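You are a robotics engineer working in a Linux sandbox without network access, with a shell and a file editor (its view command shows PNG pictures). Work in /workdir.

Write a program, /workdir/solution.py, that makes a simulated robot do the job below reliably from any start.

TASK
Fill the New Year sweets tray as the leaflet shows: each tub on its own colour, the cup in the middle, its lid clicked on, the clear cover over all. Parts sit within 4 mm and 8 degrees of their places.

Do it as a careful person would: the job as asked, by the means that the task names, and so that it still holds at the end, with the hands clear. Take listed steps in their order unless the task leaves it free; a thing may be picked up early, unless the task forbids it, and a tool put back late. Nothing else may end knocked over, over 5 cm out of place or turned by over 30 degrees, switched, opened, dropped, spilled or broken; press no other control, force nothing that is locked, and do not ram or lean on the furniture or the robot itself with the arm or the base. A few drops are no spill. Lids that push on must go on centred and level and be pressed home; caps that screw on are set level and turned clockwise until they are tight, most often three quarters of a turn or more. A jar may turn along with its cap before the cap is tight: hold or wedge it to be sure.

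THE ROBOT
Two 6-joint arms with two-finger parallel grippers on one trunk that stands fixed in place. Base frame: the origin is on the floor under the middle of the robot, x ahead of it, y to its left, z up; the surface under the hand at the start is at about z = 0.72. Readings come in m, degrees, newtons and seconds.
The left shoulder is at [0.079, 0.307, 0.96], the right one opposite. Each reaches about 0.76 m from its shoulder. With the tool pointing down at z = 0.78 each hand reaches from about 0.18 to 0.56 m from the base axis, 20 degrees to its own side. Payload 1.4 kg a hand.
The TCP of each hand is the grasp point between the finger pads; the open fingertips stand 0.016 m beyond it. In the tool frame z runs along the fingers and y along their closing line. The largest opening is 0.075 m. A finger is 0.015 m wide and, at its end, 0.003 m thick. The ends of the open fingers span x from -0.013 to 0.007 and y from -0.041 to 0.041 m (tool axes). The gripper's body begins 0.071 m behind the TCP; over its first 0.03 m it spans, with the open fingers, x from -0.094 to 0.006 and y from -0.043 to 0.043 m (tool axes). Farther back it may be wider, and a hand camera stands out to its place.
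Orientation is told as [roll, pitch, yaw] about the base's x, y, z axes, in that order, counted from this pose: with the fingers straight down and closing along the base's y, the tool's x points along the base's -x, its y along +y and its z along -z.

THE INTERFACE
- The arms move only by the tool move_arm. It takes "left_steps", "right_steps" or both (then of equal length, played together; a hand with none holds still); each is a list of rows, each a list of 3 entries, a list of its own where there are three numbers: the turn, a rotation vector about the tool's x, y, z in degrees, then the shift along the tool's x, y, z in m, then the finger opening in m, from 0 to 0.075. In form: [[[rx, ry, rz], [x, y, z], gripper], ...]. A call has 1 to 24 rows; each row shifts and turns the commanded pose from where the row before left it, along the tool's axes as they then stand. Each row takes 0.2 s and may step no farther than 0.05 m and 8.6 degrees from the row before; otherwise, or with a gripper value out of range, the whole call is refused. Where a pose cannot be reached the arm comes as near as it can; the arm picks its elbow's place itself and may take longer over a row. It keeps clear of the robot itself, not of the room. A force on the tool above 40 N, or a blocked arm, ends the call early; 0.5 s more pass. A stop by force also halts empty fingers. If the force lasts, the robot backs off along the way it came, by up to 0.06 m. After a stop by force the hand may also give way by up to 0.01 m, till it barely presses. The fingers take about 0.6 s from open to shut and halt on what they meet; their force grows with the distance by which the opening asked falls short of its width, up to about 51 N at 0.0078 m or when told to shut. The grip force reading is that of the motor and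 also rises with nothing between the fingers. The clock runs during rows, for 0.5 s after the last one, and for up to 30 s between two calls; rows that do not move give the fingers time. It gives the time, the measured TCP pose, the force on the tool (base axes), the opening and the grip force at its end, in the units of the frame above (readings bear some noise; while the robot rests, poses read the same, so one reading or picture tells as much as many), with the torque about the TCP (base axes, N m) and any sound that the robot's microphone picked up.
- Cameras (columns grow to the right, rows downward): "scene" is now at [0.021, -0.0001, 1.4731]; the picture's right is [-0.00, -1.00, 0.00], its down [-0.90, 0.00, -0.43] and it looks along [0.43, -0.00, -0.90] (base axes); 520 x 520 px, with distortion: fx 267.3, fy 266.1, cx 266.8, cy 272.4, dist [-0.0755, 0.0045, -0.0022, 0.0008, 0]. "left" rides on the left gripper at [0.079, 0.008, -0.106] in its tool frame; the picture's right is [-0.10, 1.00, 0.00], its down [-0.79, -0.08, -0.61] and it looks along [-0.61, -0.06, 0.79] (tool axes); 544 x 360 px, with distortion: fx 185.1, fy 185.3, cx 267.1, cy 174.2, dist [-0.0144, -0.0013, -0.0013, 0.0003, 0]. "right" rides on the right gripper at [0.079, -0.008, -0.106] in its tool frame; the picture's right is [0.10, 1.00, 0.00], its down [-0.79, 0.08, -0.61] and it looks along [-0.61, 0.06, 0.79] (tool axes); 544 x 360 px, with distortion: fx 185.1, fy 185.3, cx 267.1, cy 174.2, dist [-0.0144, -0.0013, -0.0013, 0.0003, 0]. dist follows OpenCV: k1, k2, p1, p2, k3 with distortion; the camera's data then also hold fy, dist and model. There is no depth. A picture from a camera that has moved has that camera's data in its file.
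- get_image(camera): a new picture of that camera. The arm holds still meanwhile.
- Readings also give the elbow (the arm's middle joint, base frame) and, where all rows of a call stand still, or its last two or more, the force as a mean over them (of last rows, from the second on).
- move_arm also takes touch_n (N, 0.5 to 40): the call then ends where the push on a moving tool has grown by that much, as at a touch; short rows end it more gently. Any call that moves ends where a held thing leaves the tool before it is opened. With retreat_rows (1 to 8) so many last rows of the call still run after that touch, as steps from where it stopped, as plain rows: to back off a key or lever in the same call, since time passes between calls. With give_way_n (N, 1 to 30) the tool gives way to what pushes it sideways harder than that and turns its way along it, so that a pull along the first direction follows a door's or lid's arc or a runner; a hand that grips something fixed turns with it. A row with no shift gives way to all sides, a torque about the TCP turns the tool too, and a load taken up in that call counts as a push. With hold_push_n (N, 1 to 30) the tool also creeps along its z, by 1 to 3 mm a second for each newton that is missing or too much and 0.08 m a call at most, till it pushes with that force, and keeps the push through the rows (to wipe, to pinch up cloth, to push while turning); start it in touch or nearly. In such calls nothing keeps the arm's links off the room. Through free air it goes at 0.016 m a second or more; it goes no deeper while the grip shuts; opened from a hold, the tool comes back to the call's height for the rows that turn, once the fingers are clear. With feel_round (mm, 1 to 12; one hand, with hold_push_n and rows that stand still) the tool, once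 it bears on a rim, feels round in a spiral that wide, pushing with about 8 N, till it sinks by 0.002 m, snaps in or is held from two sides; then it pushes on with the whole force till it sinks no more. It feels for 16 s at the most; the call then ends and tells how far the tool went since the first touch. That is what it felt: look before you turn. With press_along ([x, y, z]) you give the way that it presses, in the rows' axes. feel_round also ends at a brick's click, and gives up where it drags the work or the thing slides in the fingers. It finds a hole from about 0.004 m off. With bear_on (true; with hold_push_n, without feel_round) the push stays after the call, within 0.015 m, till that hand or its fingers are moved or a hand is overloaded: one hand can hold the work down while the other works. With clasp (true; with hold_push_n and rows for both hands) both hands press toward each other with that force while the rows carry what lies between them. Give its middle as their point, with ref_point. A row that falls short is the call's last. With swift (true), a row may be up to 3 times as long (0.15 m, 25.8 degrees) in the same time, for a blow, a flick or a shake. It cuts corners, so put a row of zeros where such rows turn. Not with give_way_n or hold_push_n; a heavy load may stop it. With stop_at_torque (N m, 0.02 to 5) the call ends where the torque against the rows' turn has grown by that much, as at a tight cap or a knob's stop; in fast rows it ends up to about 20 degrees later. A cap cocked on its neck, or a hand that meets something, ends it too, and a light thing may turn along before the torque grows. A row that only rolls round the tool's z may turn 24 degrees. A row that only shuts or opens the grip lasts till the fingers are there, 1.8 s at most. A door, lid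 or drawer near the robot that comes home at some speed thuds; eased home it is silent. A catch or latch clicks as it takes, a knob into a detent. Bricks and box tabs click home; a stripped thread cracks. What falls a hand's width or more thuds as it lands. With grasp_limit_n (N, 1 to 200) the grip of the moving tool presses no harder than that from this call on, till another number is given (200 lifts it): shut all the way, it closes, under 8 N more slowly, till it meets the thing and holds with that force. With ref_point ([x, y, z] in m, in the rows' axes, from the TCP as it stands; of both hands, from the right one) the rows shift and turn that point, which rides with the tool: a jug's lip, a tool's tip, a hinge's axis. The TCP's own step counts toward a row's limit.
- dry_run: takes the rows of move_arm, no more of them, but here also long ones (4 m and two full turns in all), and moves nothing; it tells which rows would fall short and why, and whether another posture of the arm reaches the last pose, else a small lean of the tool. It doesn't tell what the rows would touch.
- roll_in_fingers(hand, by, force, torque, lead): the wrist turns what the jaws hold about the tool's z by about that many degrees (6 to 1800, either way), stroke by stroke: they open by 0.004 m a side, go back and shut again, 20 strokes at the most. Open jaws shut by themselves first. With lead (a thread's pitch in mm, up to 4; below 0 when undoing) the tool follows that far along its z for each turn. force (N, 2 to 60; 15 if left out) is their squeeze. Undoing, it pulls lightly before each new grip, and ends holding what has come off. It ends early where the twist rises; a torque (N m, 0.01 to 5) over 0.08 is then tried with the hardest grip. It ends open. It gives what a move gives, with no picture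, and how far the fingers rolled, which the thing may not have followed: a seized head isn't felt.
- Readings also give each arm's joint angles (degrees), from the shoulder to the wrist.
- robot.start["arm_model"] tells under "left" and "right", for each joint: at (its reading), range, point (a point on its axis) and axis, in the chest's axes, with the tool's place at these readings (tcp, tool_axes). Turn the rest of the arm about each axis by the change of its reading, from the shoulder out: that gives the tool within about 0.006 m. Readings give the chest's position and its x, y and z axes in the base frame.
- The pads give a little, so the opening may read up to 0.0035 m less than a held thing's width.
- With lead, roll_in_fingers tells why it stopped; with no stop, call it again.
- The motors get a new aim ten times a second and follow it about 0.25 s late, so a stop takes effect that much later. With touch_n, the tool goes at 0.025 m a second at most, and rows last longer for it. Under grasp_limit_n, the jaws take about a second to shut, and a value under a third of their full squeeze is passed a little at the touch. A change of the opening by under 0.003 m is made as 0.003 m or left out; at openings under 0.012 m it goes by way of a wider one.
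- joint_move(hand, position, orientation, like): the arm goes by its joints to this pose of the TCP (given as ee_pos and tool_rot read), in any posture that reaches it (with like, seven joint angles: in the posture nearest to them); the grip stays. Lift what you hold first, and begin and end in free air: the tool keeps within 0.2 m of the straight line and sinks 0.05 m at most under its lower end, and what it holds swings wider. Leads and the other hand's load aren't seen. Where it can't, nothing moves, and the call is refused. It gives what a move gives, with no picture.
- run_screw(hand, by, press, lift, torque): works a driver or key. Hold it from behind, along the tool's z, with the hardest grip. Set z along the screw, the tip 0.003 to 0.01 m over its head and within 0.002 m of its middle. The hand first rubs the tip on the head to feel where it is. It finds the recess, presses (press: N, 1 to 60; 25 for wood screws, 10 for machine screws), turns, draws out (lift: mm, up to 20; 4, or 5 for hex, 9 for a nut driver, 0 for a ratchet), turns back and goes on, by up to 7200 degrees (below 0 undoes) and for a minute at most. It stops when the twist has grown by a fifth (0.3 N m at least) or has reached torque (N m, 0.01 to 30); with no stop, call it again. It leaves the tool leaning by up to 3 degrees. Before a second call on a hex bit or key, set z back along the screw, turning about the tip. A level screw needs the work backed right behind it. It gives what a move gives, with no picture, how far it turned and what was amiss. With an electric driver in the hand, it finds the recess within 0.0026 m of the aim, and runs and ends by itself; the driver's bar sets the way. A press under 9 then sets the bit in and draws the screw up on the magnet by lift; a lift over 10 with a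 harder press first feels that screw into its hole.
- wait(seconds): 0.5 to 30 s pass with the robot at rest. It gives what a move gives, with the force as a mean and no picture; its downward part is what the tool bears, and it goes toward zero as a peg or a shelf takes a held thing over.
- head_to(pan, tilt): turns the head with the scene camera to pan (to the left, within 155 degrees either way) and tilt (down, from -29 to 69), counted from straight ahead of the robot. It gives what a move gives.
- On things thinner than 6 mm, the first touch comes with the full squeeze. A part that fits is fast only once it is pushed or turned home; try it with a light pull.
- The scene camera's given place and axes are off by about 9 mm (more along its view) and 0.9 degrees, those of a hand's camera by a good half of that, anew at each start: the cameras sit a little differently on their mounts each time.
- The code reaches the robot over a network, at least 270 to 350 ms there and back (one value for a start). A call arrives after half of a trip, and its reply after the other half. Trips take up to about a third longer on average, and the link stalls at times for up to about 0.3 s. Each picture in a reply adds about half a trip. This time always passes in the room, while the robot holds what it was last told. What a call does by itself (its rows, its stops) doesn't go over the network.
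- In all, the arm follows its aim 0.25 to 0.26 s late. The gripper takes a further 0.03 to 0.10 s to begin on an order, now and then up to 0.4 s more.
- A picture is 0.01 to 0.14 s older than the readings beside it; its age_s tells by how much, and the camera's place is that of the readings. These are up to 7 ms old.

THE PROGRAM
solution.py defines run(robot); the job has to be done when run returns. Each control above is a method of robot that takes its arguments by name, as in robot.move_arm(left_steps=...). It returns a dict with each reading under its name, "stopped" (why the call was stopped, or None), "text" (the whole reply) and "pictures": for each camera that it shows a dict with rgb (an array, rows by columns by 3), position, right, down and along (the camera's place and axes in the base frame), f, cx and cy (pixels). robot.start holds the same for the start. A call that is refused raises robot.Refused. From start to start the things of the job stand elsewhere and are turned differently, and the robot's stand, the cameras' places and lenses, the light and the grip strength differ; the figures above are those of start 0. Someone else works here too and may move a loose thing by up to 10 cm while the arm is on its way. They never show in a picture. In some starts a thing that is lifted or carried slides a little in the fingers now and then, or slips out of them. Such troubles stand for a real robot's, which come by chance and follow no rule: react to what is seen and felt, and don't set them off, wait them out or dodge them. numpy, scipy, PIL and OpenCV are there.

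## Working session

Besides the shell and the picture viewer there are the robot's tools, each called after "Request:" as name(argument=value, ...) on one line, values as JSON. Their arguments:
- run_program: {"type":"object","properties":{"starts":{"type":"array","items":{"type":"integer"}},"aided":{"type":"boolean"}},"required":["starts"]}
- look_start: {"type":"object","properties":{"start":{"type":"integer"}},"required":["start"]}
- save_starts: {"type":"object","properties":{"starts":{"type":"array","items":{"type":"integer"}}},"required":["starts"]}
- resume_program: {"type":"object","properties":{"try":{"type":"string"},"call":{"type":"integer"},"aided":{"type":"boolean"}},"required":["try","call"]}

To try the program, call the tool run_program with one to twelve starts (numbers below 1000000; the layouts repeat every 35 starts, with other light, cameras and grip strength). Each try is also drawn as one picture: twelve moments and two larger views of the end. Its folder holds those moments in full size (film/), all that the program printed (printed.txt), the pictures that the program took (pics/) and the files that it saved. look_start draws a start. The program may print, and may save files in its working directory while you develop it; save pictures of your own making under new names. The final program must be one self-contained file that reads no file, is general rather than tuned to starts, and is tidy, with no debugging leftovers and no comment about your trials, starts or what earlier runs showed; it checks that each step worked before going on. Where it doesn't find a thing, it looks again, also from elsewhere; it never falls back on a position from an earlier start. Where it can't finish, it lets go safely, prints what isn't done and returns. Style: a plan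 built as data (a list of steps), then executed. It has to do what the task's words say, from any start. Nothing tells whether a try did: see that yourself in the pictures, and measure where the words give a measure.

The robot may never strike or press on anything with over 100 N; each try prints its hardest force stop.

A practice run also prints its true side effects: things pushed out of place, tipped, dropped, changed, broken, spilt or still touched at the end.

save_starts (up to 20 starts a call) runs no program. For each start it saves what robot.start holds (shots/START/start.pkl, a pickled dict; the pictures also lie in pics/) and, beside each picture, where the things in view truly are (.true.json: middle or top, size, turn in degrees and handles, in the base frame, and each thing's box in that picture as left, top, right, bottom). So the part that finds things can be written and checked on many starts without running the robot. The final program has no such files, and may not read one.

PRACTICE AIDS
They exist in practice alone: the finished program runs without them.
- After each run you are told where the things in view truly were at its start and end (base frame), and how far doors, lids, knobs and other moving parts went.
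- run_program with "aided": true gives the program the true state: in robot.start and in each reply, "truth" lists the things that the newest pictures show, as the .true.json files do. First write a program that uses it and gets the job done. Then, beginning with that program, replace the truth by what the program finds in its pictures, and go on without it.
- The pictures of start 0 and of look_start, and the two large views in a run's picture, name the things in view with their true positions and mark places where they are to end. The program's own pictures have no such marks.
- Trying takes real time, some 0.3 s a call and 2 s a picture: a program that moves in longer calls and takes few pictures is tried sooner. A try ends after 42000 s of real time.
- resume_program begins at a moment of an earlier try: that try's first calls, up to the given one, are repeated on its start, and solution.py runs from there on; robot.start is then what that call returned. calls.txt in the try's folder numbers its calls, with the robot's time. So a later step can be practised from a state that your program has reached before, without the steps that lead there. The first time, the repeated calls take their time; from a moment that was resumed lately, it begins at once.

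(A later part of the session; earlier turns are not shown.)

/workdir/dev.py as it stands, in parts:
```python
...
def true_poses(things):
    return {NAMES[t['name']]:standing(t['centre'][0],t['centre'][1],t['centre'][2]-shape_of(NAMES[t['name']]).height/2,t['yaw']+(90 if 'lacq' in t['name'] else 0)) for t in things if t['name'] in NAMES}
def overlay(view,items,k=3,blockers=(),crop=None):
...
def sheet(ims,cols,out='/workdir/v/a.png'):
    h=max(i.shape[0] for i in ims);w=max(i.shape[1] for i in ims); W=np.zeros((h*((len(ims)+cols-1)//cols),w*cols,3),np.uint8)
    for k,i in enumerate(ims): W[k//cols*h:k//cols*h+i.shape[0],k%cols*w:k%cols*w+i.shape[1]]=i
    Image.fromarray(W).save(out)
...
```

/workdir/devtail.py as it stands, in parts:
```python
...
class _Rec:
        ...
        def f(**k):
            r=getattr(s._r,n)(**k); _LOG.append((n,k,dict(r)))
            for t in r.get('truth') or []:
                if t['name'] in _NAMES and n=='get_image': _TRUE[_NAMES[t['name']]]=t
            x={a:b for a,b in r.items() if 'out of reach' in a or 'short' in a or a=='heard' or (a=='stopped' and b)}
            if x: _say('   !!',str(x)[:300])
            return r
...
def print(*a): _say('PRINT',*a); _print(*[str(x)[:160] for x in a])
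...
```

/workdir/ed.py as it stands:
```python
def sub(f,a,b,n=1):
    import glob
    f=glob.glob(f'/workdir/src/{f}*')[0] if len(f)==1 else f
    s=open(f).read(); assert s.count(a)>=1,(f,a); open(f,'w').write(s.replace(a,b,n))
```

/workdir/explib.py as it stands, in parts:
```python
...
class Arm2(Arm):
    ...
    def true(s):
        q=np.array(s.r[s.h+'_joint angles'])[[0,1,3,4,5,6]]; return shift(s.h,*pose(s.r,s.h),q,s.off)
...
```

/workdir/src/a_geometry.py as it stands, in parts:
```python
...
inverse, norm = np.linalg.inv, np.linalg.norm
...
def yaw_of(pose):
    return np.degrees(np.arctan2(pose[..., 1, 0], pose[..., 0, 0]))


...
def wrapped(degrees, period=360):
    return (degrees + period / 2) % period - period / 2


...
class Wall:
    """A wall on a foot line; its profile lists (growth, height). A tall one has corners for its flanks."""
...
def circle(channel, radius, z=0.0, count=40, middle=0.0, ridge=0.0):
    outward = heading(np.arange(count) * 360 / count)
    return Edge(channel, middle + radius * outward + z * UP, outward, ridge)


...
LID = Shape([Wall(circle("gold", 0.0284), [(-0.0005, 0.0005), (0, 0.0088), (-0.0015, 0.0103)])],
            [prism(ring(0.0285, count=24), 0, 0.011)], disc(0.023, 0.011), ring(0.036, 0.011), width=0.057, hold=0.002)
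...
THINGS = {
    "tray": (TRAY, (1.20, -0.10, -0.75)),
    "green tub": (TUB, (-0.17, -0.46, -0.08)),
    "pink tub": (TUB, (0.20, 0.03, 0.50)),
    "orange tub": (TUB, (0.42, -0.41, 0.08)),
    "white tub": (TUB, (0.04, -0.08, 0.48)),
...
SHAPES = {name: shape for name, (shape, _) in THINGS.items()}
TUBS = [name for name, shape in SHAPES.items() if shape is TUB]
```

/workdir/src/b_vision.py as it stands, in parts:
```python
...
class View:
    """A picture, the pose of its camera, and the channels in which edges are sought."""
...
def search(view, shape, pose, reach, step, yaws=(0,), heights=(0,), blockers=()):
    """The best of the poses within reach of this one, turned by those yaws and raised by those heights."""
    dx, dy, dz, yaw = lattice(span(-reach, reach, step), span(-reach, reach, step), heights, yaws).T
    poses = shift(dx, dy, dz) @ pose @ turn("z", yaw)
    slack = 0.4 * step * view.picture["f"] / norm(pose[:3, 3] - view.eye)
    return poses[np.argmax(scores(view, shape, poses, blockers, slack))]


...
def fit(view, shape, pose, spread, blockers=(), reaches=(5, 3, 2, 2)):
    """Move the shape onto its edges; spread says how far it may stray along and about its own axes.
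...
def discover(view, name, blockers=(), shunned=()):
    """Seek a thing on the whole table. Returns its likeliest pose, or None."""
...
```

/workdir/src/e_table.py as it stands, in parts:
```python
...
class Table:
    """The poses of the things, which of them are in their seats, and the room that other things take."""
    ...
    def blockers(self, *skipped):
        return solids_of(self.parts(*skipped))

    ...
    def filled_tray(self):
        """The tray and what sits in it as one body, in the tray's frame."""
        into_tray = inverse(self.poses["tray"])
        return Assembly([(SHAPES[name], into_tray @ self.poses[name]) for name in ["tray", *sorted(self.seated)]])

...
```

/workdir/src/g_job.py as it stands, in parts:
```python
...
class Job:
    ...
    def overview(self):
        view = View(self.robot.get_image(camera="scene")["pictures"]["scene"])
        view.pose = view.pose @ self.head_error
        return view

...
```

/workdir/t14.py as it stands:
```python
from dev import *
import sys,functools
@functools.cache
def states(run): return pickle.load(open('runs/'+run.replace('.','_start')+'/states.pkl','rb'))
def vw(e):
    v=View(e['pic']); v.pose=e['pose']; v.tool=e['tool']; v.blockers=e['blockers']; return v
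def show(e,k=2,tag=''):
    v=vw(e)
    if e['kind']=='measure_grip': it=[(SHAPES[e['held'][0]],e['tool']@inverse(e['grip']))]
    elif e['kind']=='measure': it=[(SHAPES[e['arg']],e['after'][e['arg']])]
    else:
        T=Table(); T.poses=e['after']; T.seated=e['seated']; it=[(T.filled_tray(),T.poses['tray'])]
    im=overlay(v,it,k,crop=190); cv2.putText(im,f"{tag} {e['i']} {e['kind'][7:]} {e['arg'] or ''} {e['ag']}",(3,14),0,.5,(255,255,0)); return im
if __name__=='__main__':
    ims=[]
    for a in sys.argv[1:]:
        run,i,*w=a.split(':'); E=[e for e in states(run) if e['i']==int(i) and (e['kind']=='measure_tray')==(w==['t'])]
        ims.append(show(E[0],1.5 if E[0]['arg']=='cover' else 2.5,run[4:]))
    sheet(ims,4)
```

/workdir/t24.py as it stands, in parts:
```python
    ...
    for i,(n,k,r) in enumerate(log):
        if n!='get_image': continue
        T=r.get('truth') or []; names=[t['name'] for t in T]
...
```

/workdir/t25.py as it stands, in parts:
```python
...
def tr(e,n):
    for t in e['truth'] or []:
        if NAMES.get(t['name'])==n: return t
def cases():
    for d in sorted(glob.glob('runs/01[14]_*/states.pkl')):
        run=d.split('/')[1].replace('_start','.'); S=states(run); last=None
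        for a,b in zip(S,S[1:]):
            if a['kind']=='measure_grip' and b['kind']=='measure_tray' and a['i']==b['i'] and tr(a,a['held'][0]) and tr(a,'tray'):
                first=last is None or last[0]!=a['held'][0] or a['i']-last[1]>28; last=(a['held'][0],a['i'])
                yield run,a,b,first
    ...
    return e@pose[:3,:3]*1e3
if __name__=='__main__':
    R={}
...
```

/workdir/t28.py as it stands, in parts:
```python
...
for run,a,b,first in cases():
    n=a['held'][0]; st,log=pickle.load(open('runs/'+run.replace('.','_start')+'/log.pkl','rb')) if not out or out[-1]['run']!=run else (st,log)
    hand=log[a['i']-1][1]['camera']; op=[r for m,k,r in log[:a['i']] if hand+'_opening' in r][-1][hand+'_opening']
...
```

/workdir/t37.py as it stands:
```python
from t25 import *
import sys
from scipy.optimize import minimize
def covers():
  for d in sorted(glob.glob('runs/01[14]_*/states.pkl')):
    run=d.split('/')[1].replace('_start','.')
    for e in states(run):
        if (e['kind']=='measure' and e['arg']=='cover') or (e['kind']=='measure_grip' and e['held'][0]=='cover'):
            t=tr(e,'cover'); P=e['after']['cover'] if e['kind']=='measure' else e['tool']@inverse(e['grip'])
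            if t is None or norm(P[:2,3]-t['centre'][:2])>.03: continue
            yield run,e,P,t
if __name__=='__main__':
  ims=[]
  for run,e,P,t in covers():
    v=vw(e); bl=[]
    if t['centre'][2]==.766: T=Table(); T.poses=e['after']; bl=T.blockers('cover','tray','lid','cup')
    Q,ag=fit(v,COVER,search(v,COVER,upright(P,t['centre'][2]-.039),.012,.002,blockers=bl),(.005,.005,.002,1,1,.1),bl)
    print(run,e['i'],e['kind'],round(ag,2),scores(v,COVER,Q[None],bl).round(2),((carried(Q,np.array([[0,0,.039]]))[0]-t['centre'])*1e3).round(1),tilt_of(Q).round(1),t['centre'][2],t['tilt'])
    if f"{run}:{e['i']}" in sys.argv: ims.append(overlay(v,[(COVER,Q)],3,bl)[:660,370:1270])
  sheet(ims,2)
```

```bash
cd /workdir && python - <<'EOF'
from ed import sub
sub('a','''Wall(circle("gold", 0.0123, count=24), [(0, 0.0575), (0, 0.0774), (-0.001, 0.078)])''','''Wall(circle("gold", 0.012, count=24), [(0, 0.0575), (0, 0.0767), (-0.001, 0.0775)])''')
sub('a','circle("red", 0.094)','circle("red", 0.0935)')
sub('a','Wall(circle("any", 0.096), [(0, 0), (0, 0.042), (-0.003, 0.048), (-0.01, 0.052)])','Wall(circle("any", 0.095), [(0, 0), (0, 0.054)])')
EOF
python t37.py; grep -n "lid\|cover\|PRINT" runs/014_start8/log.txt | cut -c1-150 | cut -d: -f2- | head -40; python - <<'EOF'
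import json
for t in json.load(open('/workdir/shots/8/pics/000_scene.true.json'))['things']:
    if 'tub' not in t['name']: print(t['name'],t['centre'],t['size'],end='; ')
EOF
```

```text
011.1 607 measure 0.75 [0.72] [-11.3   5.   -0.2] 1.0 0.759 0
011.1 622 measure_grip 0.62 [0.69] [-6.7  4.9  0. ] 0.4 0.831 1
011.1 639 measure 0.54 [0.65] [-6.1  1.9 -1.1] 0.6 0.766 0
014.23 541 measure 0.77 [0.72] [-2.8  3.7 -1.8] 0.4 0.759 0
014.23 558 measure_grip 0.8 [0.75] [-0.8  0.5 -1.2] 0.6 0.789 2
014.23 574 measure 0.82 [0.8] [-0.4  0.4 -1. ] 0.7 0.759 0
014.3 502 measure 0.61 [0.7] [-0.9 -2.9 -0.2] 0.6 0.759 0
014.3 520 measure_grip 0.66 [0.66] [-1.2 -4.9  1.1] 0.7 0.829 1
014.3 534 measure 0.54 [0.61] [-1.1 -6.2 -1.2] 0.4 0.766 0
014.6 986 measure 0.76 [0.69] [-3.2 -8.7 -1.5] 0.8 0.759 0
014.7 692 measure 0.73 [0.69] [-3.1 -3.1 -0.9] 1.1 0.759 0
014.8 479 measure 0.79 [0.69] [-3.1 -4.3 -0.9] 0.7 0.759 0
[9]  discover tray err [3.6, 15.8, 0.1] yaw 1.2 tilt 0.1/0 true [0.56, -0.07, 0.729] -90.0
[9] == survey t None cpu 1 seated 0 missing ['green tub', 'pink tub', 'orange tub', 'white tub', 'brown tub', 'yellow tub', 'cup', 'lid', 'cover']
[69]  discover green tub err [-4.7, -4.4, 0.3] yaw -3.6 tilt 0.2/0 true [0.36, -0.259, 0.737] 16.0
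[69]  discover pink tub err [-2.4, -5.3, 0.2] yaw 1.1 tilt 0.1/0 true [0.512, -0.25, 0.737] -173.0
[69]  discover orange tub err [-3.0, -8.8, 0.3] yaw -3.6 tilt 0.2/0 true [0.445, -0.373, 0.737] 35.0
[69]  discover white tub err [-1.5, -6.8, -0.0] yaw -0.2 tilt 0.1/0 true [0.595, -0.248, 0.737] -179.0
[69]  discover brown tub err [-2.5, -5.4, 0.3] yaw -2.1 tilt 0.1/0 true [0.408, -0.134, 0.737] 4.0
[69]  discover yellow tub err [-3.8, -7.6, 0.2] yaw 0.8 tilt 0.1/0 true [0.582, -0.367, 0.737] -178.0
[69]  discover cup err [-0.6, -2.1, 0.3] yaw 0.0 tilt 0.1/0 true [0.402, 0.032, 0.743] 35.0
[69]  discover lid err [-6.2, -537.6, 0.5] yaw 0.0 tilt 0.1/0 true [0.645, 0.048, 0.725] 180.0
[69]  discover cover err [3.2, -4.3, -0.2] yaw 0.0 tilt 0.2/0 true [0.56, 0.17, 0.759] -90.0
[92]  grip [0.63, 0.81] err [-1.7, 0.5, 3.5] yaw -0.9 tilt 1.5/1 true [0.342, 0.142, 0.763] 140.0 slid [0.7, -4.2, -0.2, -1.7, -0.3, -1.0]
[131]  grip [0.65, 0.65] err [-0.8, -4.7, 2.1] yaw -1.2 tilt 12.1/12 true [0.609, -0.044, 0.777] 29.0 slid [-0.3, -1.5, 0.0, -0.9, -0.1, -1.2]
[169]  grip [0.57, 0.59] err [-2.9, -5.9, 0.8] yaw -0.3 tilt 0.9/1 true [0.614, -0.1, 0.793] -30.0 slid [-0.5, 1.9, 0.9, 0.2, -0.3, 0.1]
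[212]  grip [0.86, 0.87] err [-8.5, -3.6, -0.5] yaw 0.0 tilt 0.6/1 true [0.387, -0.276, 0.766] -180.0 slid [0.2, -1.3, 0.4, -0.7, -0.2, -0.5]
[244]  grip [0.54, 0.62] err [-4.5, -4.2, 1.2] yaw -0.4 tilt 1.6/0 true [0.565, -0.13, 0.793] -90.0 slid [-0.1, 1.6, 0.5, 1.0, -0.4, -0.1]
[290]  grip [0.4, 0.55] err [-3.6, -4.8, -0.7] yaw 0.6 tilt 4.5/7 true [0.511, -0.104, 0.79] -150.0 slid [1.2, 4.2, -4.7, 3.2, -3.2, 1.2]
[334]  grip [0.9, 0.9] err [-3.7, -3.7, 1.7] yaw -0.2 tilt 0.9/1 true [0.51, -0.038, 0.795] 149.0 slid [0.4, -1.3, 0.2, -0.4, -0.1, -0.2]
[357]  measure lid True 0.65 err [-6.6, -536.9, 1.1] yaw 0.0 tilt 0.1/0 true [0.645, 0.048, 0.725] 180.0 
[370]  grip [0.42, 0.87] err [-5.4, 1.8, -1.5] yaw -0.4 tilt 6.3/8 true [0.287, -0.018, 0.764] 1.0 slid [2.0, 4.9, -4.6, 2.1, -5.6, 0.6]
[406]  grip [0.57, 0.61] err [-0.9, -2.6, 1.3] yaw 0.7 tilt 0.4/1 true [0.56, -0.01, 0.79] 90.0 slid [0.1, -1.2, -0.6, -0.5, 0.5, 0.8]
[446]  grip [0.66, 0.72] err [-0.5, -7.5, 0.5] yaw 0.0 tilt 1.9/0 true [0.558, -0.067, 0.8] 39.0 slid [-0.3, 0.9, 1.3, 1.3, -0.2, -0.0]
[463] plan lid right lean 40 cant 0 tilt 0 cost 10.9 pick [631.3, -490.8, 740.9] q [-23.0, 70.0, 55.0, 21.0, -23.0, -31.0]
[467]  measure lid False 0.43 err [-6.6, -536.9, 1.1] yaw 0.0 tilt 0.1/0 true [0.645, 0.048, 0.725] 180.0 
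[467] PRINT place lid: the lid is not where it was seen
[475]  discover lid err [-0.4, -5.8, 0.4] yaw 0.0 tilt 0.1/0 true [0.645, 0.048, 0.725] 180.0
[475] plan cover* left lean 20 cant -0 tilt 0 cost 9.3 pick [559.1, 163.6, 801.1] q [-16.0, 58.0, 59.0, 49.0, -14.0, -43.0]
[479]  measure cover False 0.53 err [3.2, -4.3, -0.2] yaw 0.0 tilt 0.2/0 true [0.56, 0.17, 0.759] -90.0 
[479] PRINT place lid: the cover is not where it was seen
[482]  discover cover None
[482] == survey t None cpu 51 seated 7 missing ['cover']
[482] plan lid left lean 45 cant -0 tilt 0 cost 13.6 pick [637.8, 46.1, 739.6] q [-23.0, 70.0, 60.0, 6.0, 5.0, 5.0]
[487]  measure lid False 0.36 err [-0.4, -5.8, 0.4] yaw 0.0 tilt 0.1/0 true [0.645, 0.048, 0.725] 180.0 
[487] PRINT place lid: the lid is not where it was seen
[493]  discover lid err [-7.0, -537.3, 0.7] yaw 0.0 tilt 0.1/0 true [0.645, 0.048, 0.725] 180.0
[493]  discover cover None
[493] == survey t None cpu 53 seated 7 missing ['cover']
[493] plan lid right lean 40 cant 0 tilt 0 cost 10.9 pick [630.9, -491.2, 740.5] q [-23.0, 70.0, 55.0, 21.0, -23.0, -31.0]
[500]  measure lid False 0.43 err [-7.0, -537.3, 0.7] yaw 0.0 tilt 0.1/0 true [0.645, 0.048, 0.725] 180.0 
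[500] PRINT place lid: the lid is not where it was seen
lacquer sweets tray [0.56, -0.07, 0.729] [0.199, 0.199, 0.019]; melon seed cup [0.402, 0.032, 0.743] [0.056, 0.056, 0.046]; clear tray cover [0.56, 0.17, 0.759] [0.194, 0.194, 0.078]; gold cup lid [0.645, 0.048, 0.725] [0.057, 0.057, 0.011]; small coffee glass [0.487, -0.56, 0.759] [0.058, 0.058, 0.078]; blue phin cup [0.54, -0.48, 0.75] [0.082, 0.082, 0.06]; small coffee glass [0.575, -0.565, 0.759] [0.058, 0.058, 0.078]; coffee serving board [0.515, -0.77, 0.729] [0.3, 0.092, 0.018]; red phin cup [0.635, -0.665, 0.75] [0.082, 0.082, 0.06]; small coffee glass [0.663, -0.57, 0.759] [0.058, 0.058, 0.078]; Traceback (most recent call last):
  File "/workdir/t37.py", line 20, in <module>
    sheet(ims,2)
    ~~~~~^^^^^^^
  File "/workdir/dev.py", line 19, in sheet
    h=max(i.shape[0] for i in ims);w=max(i.shape[1] for i in ims); W=np.zeros((h*((len(ims)+cols-1)//cols),w*cols,3),np.uint8)
ValueError: max() iterable argument is empty
```

```bash
cd /workdir && cat > t39.py <<'EOF'
from t25 import *
import sys
def lids():
  for d in sorted(glob.glob('runs/01[14]_*/states.pkl')):
    run=d.split('/')[1].replace('_start','.')
    for e in states(run):
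        if (e['kind']=='measure' and e['arg']=='lid') or (e['kind']=='measure_grip' and e['held'][0]=='lid'):
            t=tr(e,'lid'); P=e['after']['lid'] if e['kind']=='measure' else e['tool']@inverse(e['grip'])
            if norm(P[:2,3]-e['tool'][:2,3])<.05: yield run,e,P,t
if __name__=='__main__':
  ims=[]
  for run,e,P,t in lids():
    im=overlay(vw(e),[(LID,P)],2,crop=130); cv2.putText(im,f"{run[4:]}:{e['i']} {e['ag']} {t and t['centre'][2]}",(3,14),0,.5,(0,255,0),2); ims.append(im)
  print(len(ims)); sheet(ims[:28],7)
EOF
python t39.py
```

```text
31
```

View /workdir/v/a.png

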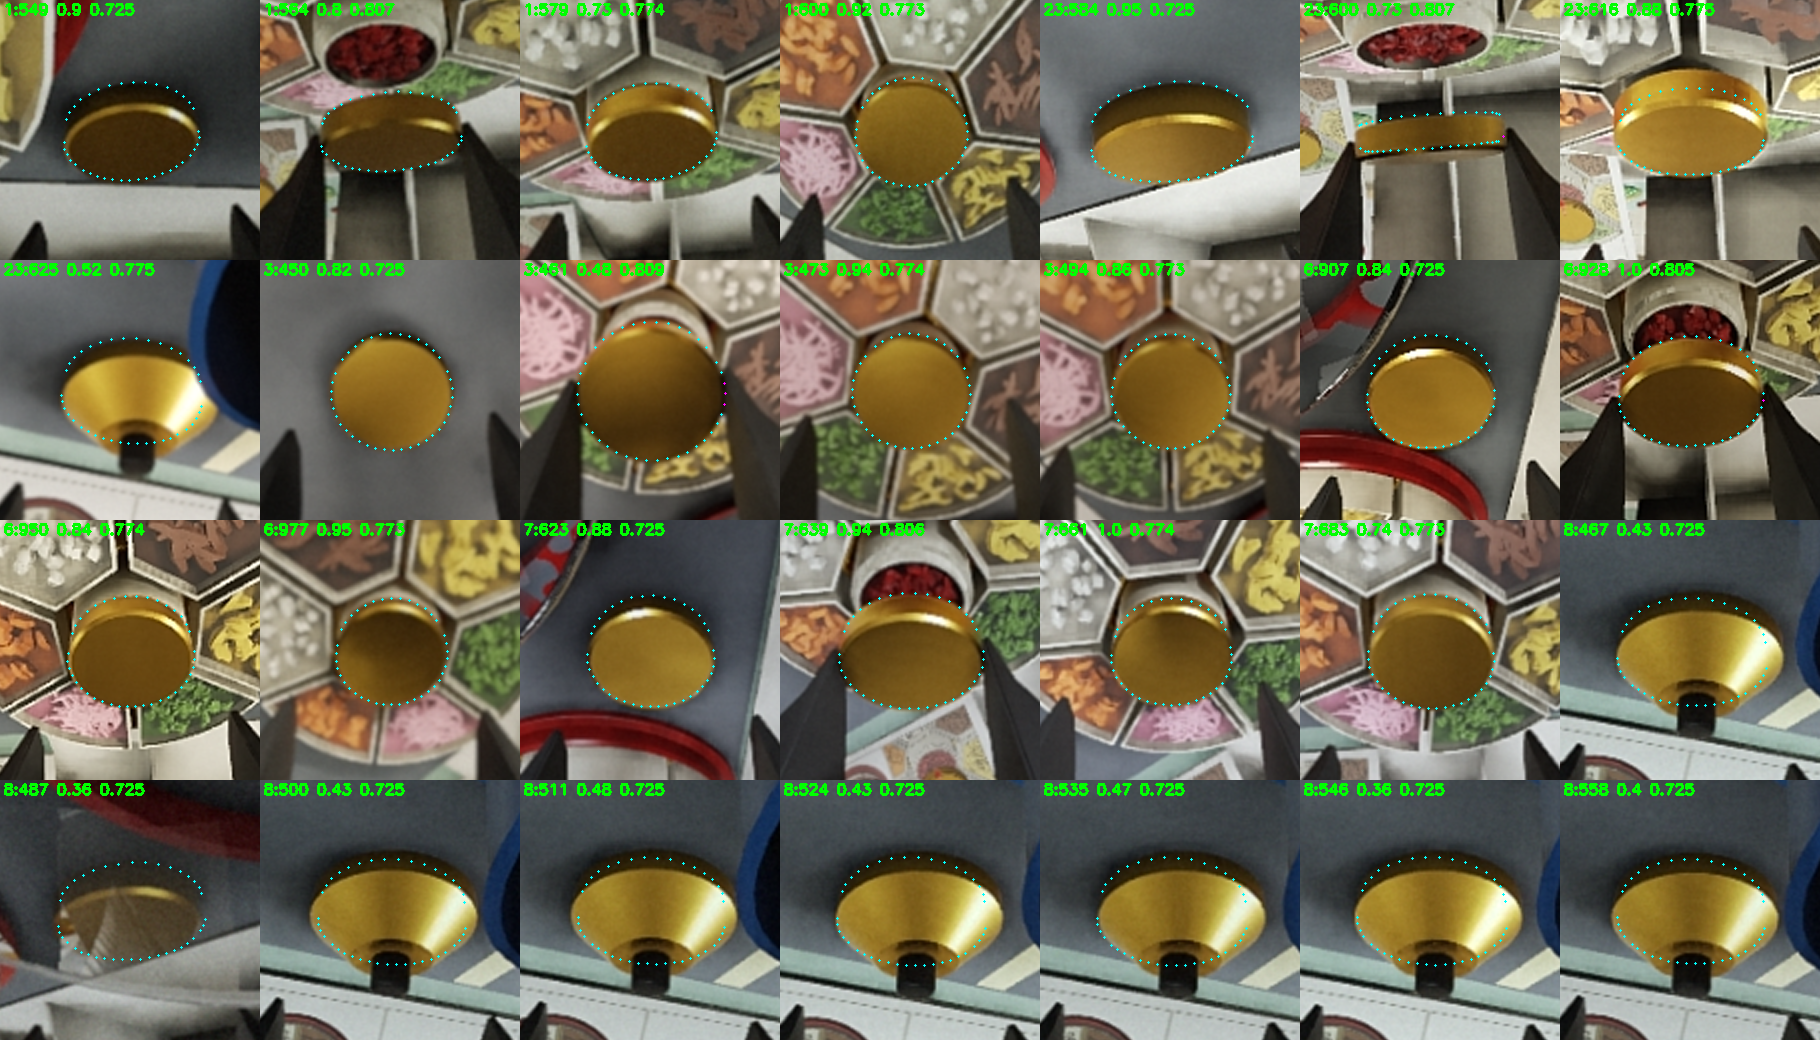

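```bash
cd /workdir && cat > mkhead.py <<'EOF'
# parked head pictures with truth -> head.pkl
from dev import *
import sys
out=[]
for d in sorted(sum([glob.glob(f'runs/{r}_*') for r in sys.argv[1:]],[])):
    if not glob.glob(d+'/log.pkl'): continue
    st,log=pickle.load(open(d+'/log.pkl','rb')); seen=set()
    for i,(n,k,r) in enumerate(log):
        if n=='get_image' and k['camera']=='scene' and r.get('truth'):
            tp=true_poses(r['truth']); key=sum(p[2,3]>.724 for p in tp.values())
            if key in seen or key not in (0,3,5,7,8) or 'tray' not in tp: continue
            seen.add(key); v=View(r['pictures']['scene']); T=Table(); T.poses=tp; T.seated={n for n,p in tp.items() if p[2,3]>.724 and n!='cover'}
            tr=T.filled_tray(); P=search(v,tr,tp['tray'],.048,.004,(-2,2)); P,ag=fit(v,tr,P,(0.01,0.01,0.012,0.7,0.7,1.5))
            out.append(dict(run=d[5:].replace('_start','.'),i=i+1,pic=v.picture,pose=tp['tray']@inverse(P)@v.pose,tp=tp,seated=T.seated,ag=ag))
pickle.dump(out,open('head.pkl','wb')); print(len(out),min(o['ag'] for o in out))
EOF
OMP_NUM_THREADS=1 python mkhead.py 011 014
cat > t40.py <<'EOF'
from dev import *
from multiprocessing import Pool
_m=merit; L=[]
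def merit(v,n,p,b=()):
    r=_m(v,n,p,b); L.append((r,p)); return r
discover.__globals__['merit']=merit
def one(h):
    v=View(h['pic']); v.pose=h['pose']; o=[]
    for n in list(THINGS)[1:]:
        if n in h['seated'] or n not in h['tp']: continue
        T=Table(); T.poses={k:p for k,p in h['tp'].items() if k in h['seated'] or k=='tray'}; T.seated=h['seated']
        L.clear(); P=discover(v,n,T.blockers('tray')); t=h['tp'][n]
        good=P is not None and norm(P[:2,3]-t[:2,3])<.012 and (n not in TUBS or abs(wrapped(yaw_of(P)-yaw_of(t)))<9)
        own=max([r for r,p in L if norm(p[:2,3]-t[:2,3])<.012]+[0])
        L.clear(); Q=discover(v,n,T.blockers('tray'),[t[:3,3]]); oth=max([(r,p[:2,3].round(2).tolist()) for r,p in L if norm(p[:2,3]-t[:2,3])>.04]+[(0,0)])
        still=_m(v,n,search(v,SHAPES[n],t,.01,.002))
        o.append((n,good,own,oth,still,h['run'],h['i']))
    return o
if __name__=='__main__':
    R=sum(Pool(2).map(one,pickle.load(open('head.pkl','rb')),1),[])
    for n in list(THINGS)[1:]:
        r=[x for x in R if x[0]==n]; f=lambda a:np.percentile(a,[0,10,50,90,100]).round(2)
        print(n,len(r),'own',f([x[2] for x in r])[:3],'other',f([x[3][0] for x in r])[2:],'still',f([x[4] for x in r])[:2],[(x[5][4:],x[6],round(float(x[2]),2),round(float(x[3][0]),2),x[3][1]) for x in r if not x[1]][:4])
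EOF
time OMP_NUM_THREADS=1 timeout 570 python t40.py
```

```text
40 0.5361307859420776
green tub 13 own [0.61 0.73 0.77] other [0. 0. 0.] still [0.61 0.73] []
pink tub 13 own [0.46 0.52 0.61] other [0.08 0.28 0.3 ] still [0.46 0.52] []
orange tub 13 own [0.61 0.63 0.7 ] other [0.24 0.33 0.36] still [0.59 0.61] []
white tub 22 own [0.   0.4  0.45] other [0.23 0.26 0.31] still [0.4  0.41] [('23', 11, 0.0, 0.21, [0.56, 0.31]), ('5', 295, 0.0, 0.23, [0.57, 0.31])]
brown tub 22 own [0.65 0.71 0.76] other [0.17 0.27 0.35] still [0.65 0.7 ] []
yellow tub 29 own [0.42 0.48 0.55] other [0.   0.06 0.18] still [0.47 0.48] []
cup 29 own [0.68 0.7  0.78] other [0.08 0.19 0.22] still [0.67 0.69] []
lid 35 own [0.   0.32 0.83] other [0.44 0.52 0.59] still [0.77 0.8 ] [('8', 9, 0.0, 0.5, [0.64, -0.48]), ('8', 271, 0.0, 0.5, [0.64, -0.48]), ('8', 354, 0.0, 0.5, [0.63, -0.48]), ('8', 463, 0.0, 0.49, [0.64, -0.48])]
cover 40 own [0.67 0.68 0.72] other [0.32 0.39 0.64] still [0.71 0.72] []
real	2m36.317s
user	4m59.027s
sys	0m0.852s
```

```bash
cd /workdir && wc -l src/*.py && cat src/a_geometry.py
```

```text
  319 src/a_geometry.py
  230 src/b_vision.py
   93 src/c_kinematics.py
  146 src/d_arm.py
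   87 src/e_table.py
  206 src/f_planner.py
  348 src/g_job.py
 1429 total
"""Fill the New Year sweets tray: six tubs, the cup, its lid and the clear cover.

The head camera finds the things roughly. Each arm then calibrates itself on the tray and on its
own fingers, and its hand camera measures each thing before it is gripped, while it is held and
after it is set down. Poses are 4 x 4 matrices in the base frame; units are m, degrees and N.
"""
from collections import Counter, defaultdict
from dataclasses import dataclass, replace
from functools import cache, cached_property
from itertools import product

import cv2
import numpy as np
from scipy import ndimage
from scipy.optimize import least_squares, linear_sum_assignment
from scipy.spatial import ConvexHull
from scipy.spatial.transform import Rotation


class Trouble(Exception):
    """A step did not go as planned; the executor looks again and tries anew."""


# ---------------------------------------------------------------- poses

inverse, norm = np.linalg.inv, np.linalg.norm
UP = np.array([0.0, 0.0, 1.0])


def shift(x=0.0, y=0.0, z=0.0):
    """Pure translations; the arguments broadcast."""
    xyz = np.stack(np.broadcast_arrays(x, y, z), -1)
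    pose = np.tile(np.eye(4), xyz.shape[:-1] + (1, 1))
    pose[..., :3, 3] = xyz
    return pose


def turn(axis, degrees):
    """Pure rotations about x, y or z."""
    angle = np.radians(degrees)
    i, j = {"x": (1, 2), "y": (2, 0), "z": (0, 1)}[axis]
    pose = np.tile(np.eye(4), np.shape(angle) + (1, 1))
    pose[..., i, i] = pose[..., j, j] = np.cos(angle)
    pose[..., j, i], pose[..., i, j] = np.sin(angle), -np.sin(angle)
    return pose


def standing(x, y, z, yaw=0.0):
    return shift(x, y, z) @ turn("z", yaw)


def nudged(pose, change):
    """The pose shifted by change[:3] and turned about its origin by the rotation vector change[3:]."""
    new = pose.copy()
    new[:3, :3] = Rotation.from_rotvec(change[3:], degrees=True).as_matrix() @ pose[:3, :3]
    new[:3, 3] += change[:3]
    return new


def difference(new, old):
    """The change for which nudged(old, change) is new."""
    spin = Rotation.from_matrix(new[..., :3, :3] @ old[:3, :3].T).as_rotvec(degrees=True)
    return np.concatenate([new[..., :3, 3] - old[:3, 3], spin], -1)


def angle_between(one, other):
    trace = (one[..., :3, :3] * other[..., :3, :3]).sum((-1, -2))
    return np.degrees(np.arccos(np.clip((trace - 1) / 2, -1, 1)))


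def is_near(one, other, distance, angle):
    return norm(one[:3, 3] - other[:3, 3]) < distance and angle_between(one, other) < angle


def carried(pose, points):
    return points @ np.swapaxes(pose[..., :3, :3], -1, -2) + pose[..., None, :3, 3]


def upright(pose, z):
    return standing(*pose[:2, 3], z, yaw_of(pose))


def yaw_of(pose):
    return np.degrees(np.arctan2(pose[..., 1, 0], pose[..., 0, 0]))


def tilt_of(pose):
    return np.degrees(np.arccos(np.clip(pose[..., 2, 2], -1, 1)))


def wrapped(degrees, period=360):
    return (degrees + period / 2) % period - period / 2


def heading(degrees):
    angle = np.radians(degrees)
    return np.stack([np.cos(angle), np.sin(angle), np.zeros_like(angle)], -1)


def unit(vectors):
    return vectors / np.maximum(norm(vectors, axis=-1, keepdims=True), 1e-12)


def span(low, high, step):
    return np.arange(low, high + step / 2, step)


def lattice(*axes):
    """All combinations of the given values, one a row."""
    return np.array(list(product(*axes)), float)


# ---------------------------------------------------------------- the things

TABLE = 0.72
TRAY_FLOOR, TRAY_TOP, SEAT_DISTANCE, LID_SEAT = 0.0067, 0.019, 0.0602, 0.040
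SPOTS = 0.0602 * heading(30.0 + 60 * np.arange(6)) + 0.0064 * UP


@dataclass
class Edge:
    """Points on a line that a picture shows as a step (inner side higher) or a ridge in a channel."""
    channel: str
    points: np.ndarray
    outward: np.ndarray
    ridge: float = 0.0
    along: np.ndarray = None

    def __post_init__(self):
        if self.along is None:
            self.along = np.cross(UP, self.outward)

    def edges(self, eye):
        return [self]


@dataclass
class Wall:
    """A wall on a foot line; its profile lists (growth, height). A tall one has corners for its flanks."""
    foot: Edge
    profile: list
    corners: np.ndarray = None

    def edges(self, eye):
        """Its silhouette as seen from eye, which is given in the thing's frame."""
        foot, steps, eye = self.foot, np.array(self.profile), eye[..., None, :]
        sight = eye - foot.points - UP * steps[:, 1].mean()
        slope = -(sight * foot.outward).sum(-1) / np.maximum(sight[..., 2], 0.005)
        grow, z = np.moveaxis(steps[np.argmax(steps[:, 0] + slope[..., None] * steps[:, 1], -1)], -1, 0)
        yield Edge(foot.channel, foot.points + grow[..., None] * foot.outward + z[..., None] * UP, foot.outward)
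        if self.corners is not None:
            bearing = (unit((self.corners - eye) * [1, 1, 0]) * np.cross(eye, UP)).sum(-1)
            ends = self.corners[np.stack([bearing.argmin(-1), bearing.argmax(-1)], -1).repeat(6, -1)]
            heights = np.tile(np.linspace(steps[0, 1] + 0.003, steps[-1, 1] - 0.003, 6), 2)
            yield Edge("any", ends + heights[:, None] * UP, unit(ends), along=UP + 0 * ends)


@dataclass(eq=False)
class Shape:
    """A thing's form in its own frame, whose origin is the middle of its foot.

    Features are edges and walls. Solids are convex, given by their corners; of a clear thing, the
    first one is the clear part. Face points lie on its coloured top and halo points just beside it.
    It is gripped across its width with that force, the fingertips at the height hold.
    """
    features: list
    solids: list
    face: np.ndarray = None
    halo: np.ndarray = None
    width: float = 0.0
    hold: float = 0.0
    force: float = 12.0
    is_round: bool = True
    is_clear: bool = False

    @cached_property
    def planes(self):
        return [planes_around(corners) for corners in self.solids]

    @cached_property
    def corners(self):
        return np.vstack(self.solids)

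    @property
    def height(self):
        return self.corners[:, 2].max()

    @property
    def radius(self):
        return norm(self.corners[:, :2], axis=1).max()

    def edges(self, eye):
        return [edge for feature in self.features for edge in feature.edges(eye)]


@dataclass
class Assembly:
    """Shapes at fixed poses, seen as one body."""
    parts: list

    def edges(self, eye):
        eye = eye.reshape(-1, 3).mean(0)
        for shape, pose in self.parts:
            others = solids_of([part for part in self.parts if part[1] is not pose])
            for edge in shape.edges(carried(inverse(pose), eye[None])[0]):
                points, axes = carried(pose, edge.points), pose[:3, :3].T
                seen = unhidden(eye, points, others)
                yield Edge(edge.channel, points[seen], edge.outward[seen] @ axes, edge.ridge, edge.along[seen] @ axes)


def planes_around(corners):
    return np.unique(ConvexHull(corners).equations.round(6), axis=0)


def solids_of(parts):
    """The planes of all opaque solids of these (shape, pose) pairs."""
    return [planes @ inverse(pose) for shape, pose in parts for planes in shape.planes[shape.is_clear:]]


def unhidden(eye, points, solids):
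    """Which points have none of the solids between them and the eye."""
    seen = np.ones(points.shape[:-1], bool)
    for planes in solids:
        start = planes[:, :3] @ eye + planes[:, 3] - 0.001
        rate = (points - eye) @ planes[:, :3].T
        cross = -start / np.where(np.abs(rate) < 1e-9, 1e-9, rate)
        enter, leave = np.where(rate < 0, cross, 0).max(-1), np.where(rate >= 0, cross, 1).min(-1)
        seen &= enter >= np.minimum(leave, 1)
    return seen


def circle(channel, radius, z=0.0, count=40, middle=0.0, ridge=0.0):
    outward = heading(np.arange(count) * 360 / count)
    return Edge(channel, middle + radius * outward + z * UP, outward, ridge)


def ring(radius, z=0.0, count=40):
    return circle("", radius, z, count).points


def straight(channel, start, end, count, ridge=0.0, outward=None):
    along = np.tile(unit(end - start), (count, 1))
    points = start + np.linspace(0.1, 0.9, count)[:, None] * (end - start)
    return Edge(channel, points, np.cross(along, UP) if outward is None else 0 * along + outward, ridge, along)


def joined(edges):
    parts = [np.concatenate([getattr(edge, name) for edge in edges]) for name in ("points", "outward", "along")]
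    return Edge(edges[0].channel, parts[0], parts[1], edges[0].ridge, parts[2])


def facing_in(edge):
    return replace(edge, outward=-edge.outward)


def prism(points, low, high):
    return np.vstack([points + low * UP, points + high * UP])


def disc(radius, z):
    return np.vstack([ring(share * radius, z, 8) for share in (0.4, 1)])


def wedge_corners(inset, z=0.0):
    """The corners of a tub, first along its curved side; x points from the flat side to that one."""
    radius, flat, gap = 0.0874 - inset, 0.0335 + inset, 0.0026 + inset
    half_angle = 30 - np.degrees(np.arcsin(gap / radius))
    half_flat = (flat / 2 - gap) / np.cos(np.radians(30))
    arc = radius * heading(np.linspace(-half_angle, half_angle, 9))
    return np.vstack([arc, [flat, half_flat, 0], [flat, -half_flat, 0]]) + [-(0.0874 + 0.0335) / 2, 0, z]


def wedge(channel, inset, z=0.0, ridge=0.0):
    corners = wedge_corners(inset, z)
    return joined([straight(channel, start, end, count, ridge)
                   for start, end, count in zip(corners, np.roll(corners, -1, 0), [2] * 8 + [10, 7, 10])])


def tray_lines():
    corners = heading(np.arange(7) * 60.0)
    top = 0.018 * UP
    ribs = [straight("gold", top + 0.0352 * a, top + end, count, ridge=0.003)
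            for a, b in zip(corners, corners[1:]) for end, count in ((0.0352 * b, 6), (0.089 * a, 9))]
    return [joined(ribs), joined([circle("green", 0.0164, count=12, middle=spot) for spot in SPOTS])]


TRAY = Shape([Wall(circle("red", 0.0998, count=72), [(0, 0.005), (0, 0.0058), (-0.009, 0.0182)]), *tray_lines()],
             [prism(ring(0.0995), 0, TRAY_FLOOR), prism(ring(0.0925), 0, TRAY_TOP)],
             ring(0.094, 0.009), ring(0.11, 0.012))
TUB = Shape([Wall(wedge("green", 0), [(-0.002, 0), (0, 0.0028), (0.0004, 0.0342)], wedge_corners(0)),
             wedge("white", 0.0008, 0.034, ridge=0.002), facing_in(wedge("white", 0.0018, 0.034))],
            [prism(wedge_corners(0), 0, 0.034)], np.vstack([wedge_corners(0.009, 0.034), disc(0.01, 0.034)]),
            wedge("", -0.003, 0.034).points, width=0.054, hold=0.019, is_round=False)
CUP = Shape([Wall(circle("green", 0.028), [(0, 0.0035), (0, 0.04), (-0.0025, 0.0466)], ring(0.028)),
             circle("white", 0.0246, 0.0463, ridge=0.002)],
            [prism(ring(0.028, count=24), 0, 0.046)], disc(0.017, 0.046), ring(0.029, 0.046), width=0.056, hold=0.033)
LID = Shape([Wall(circle("gold", 0.0284), [(-0.0005, 0.0005), (0, 0.0088), (-0.0015, 0.0103)])],
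            [prism(ring(0.0285, count=24), 0, 0.011)], disc(0.023, 0.011), ring(0.036, 0.011), width=0.057, hold=0.002)
COVER = Shape([Wall(circle("gold", 0.012, count=24), [(0, 0.0575), (0, 0.0767), (-0.001, 0.0775)]),
               Wall(facing_in(circle("red", 0.0935)), [(0, 0), (0, 0.009)]),
               Wall(circle("any", 0.095), [(0, 0), (0, 0.054)])],
              [prism(ring(0.097), 0, 0.057), prism(ring(0.013, count=24), 0.057, 0.078)],
              disc(0.007, 0.075), ring(0.022, 0.075), width=0.026, hold=0.062, force=25.0, is_clear=True)

# Each thing's shape and the tint of its face against the mat: logs of red/green, blue/green and brightness.
THINGS = {
    "tray": (TRAY, (1.20, -0.10, -0.75)),
    "green tub": (TUB, (-0.17, -0.46, -0.08)),
    "pink tub": (TUB, (0.20, 0.03, 0.50)),
    "orange tub": (TUB, (0.42, -0.41, 0.08)),
    "white tub": (TUB, (0.04, -0.08, 0.48)),
    "brown tub": (TUB, (0.26, -0.15, -0.16)),
    "yellow tub": (TUB, (0.11, -0.55, 0.33)),
    "cup": (CUP, (1.06, -0.08, -0.50)),
    "lid": (LID, (0.23, -0.93, -0.15)),
    "cover": (COVER, (0.26, -0.92, -0.19)),
}
SHAPES = {name: shape for name, (shape, _) in THINGS.items()}
TUBS = [name for name, shape in SHAPES.items() if shape is TUB]
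```

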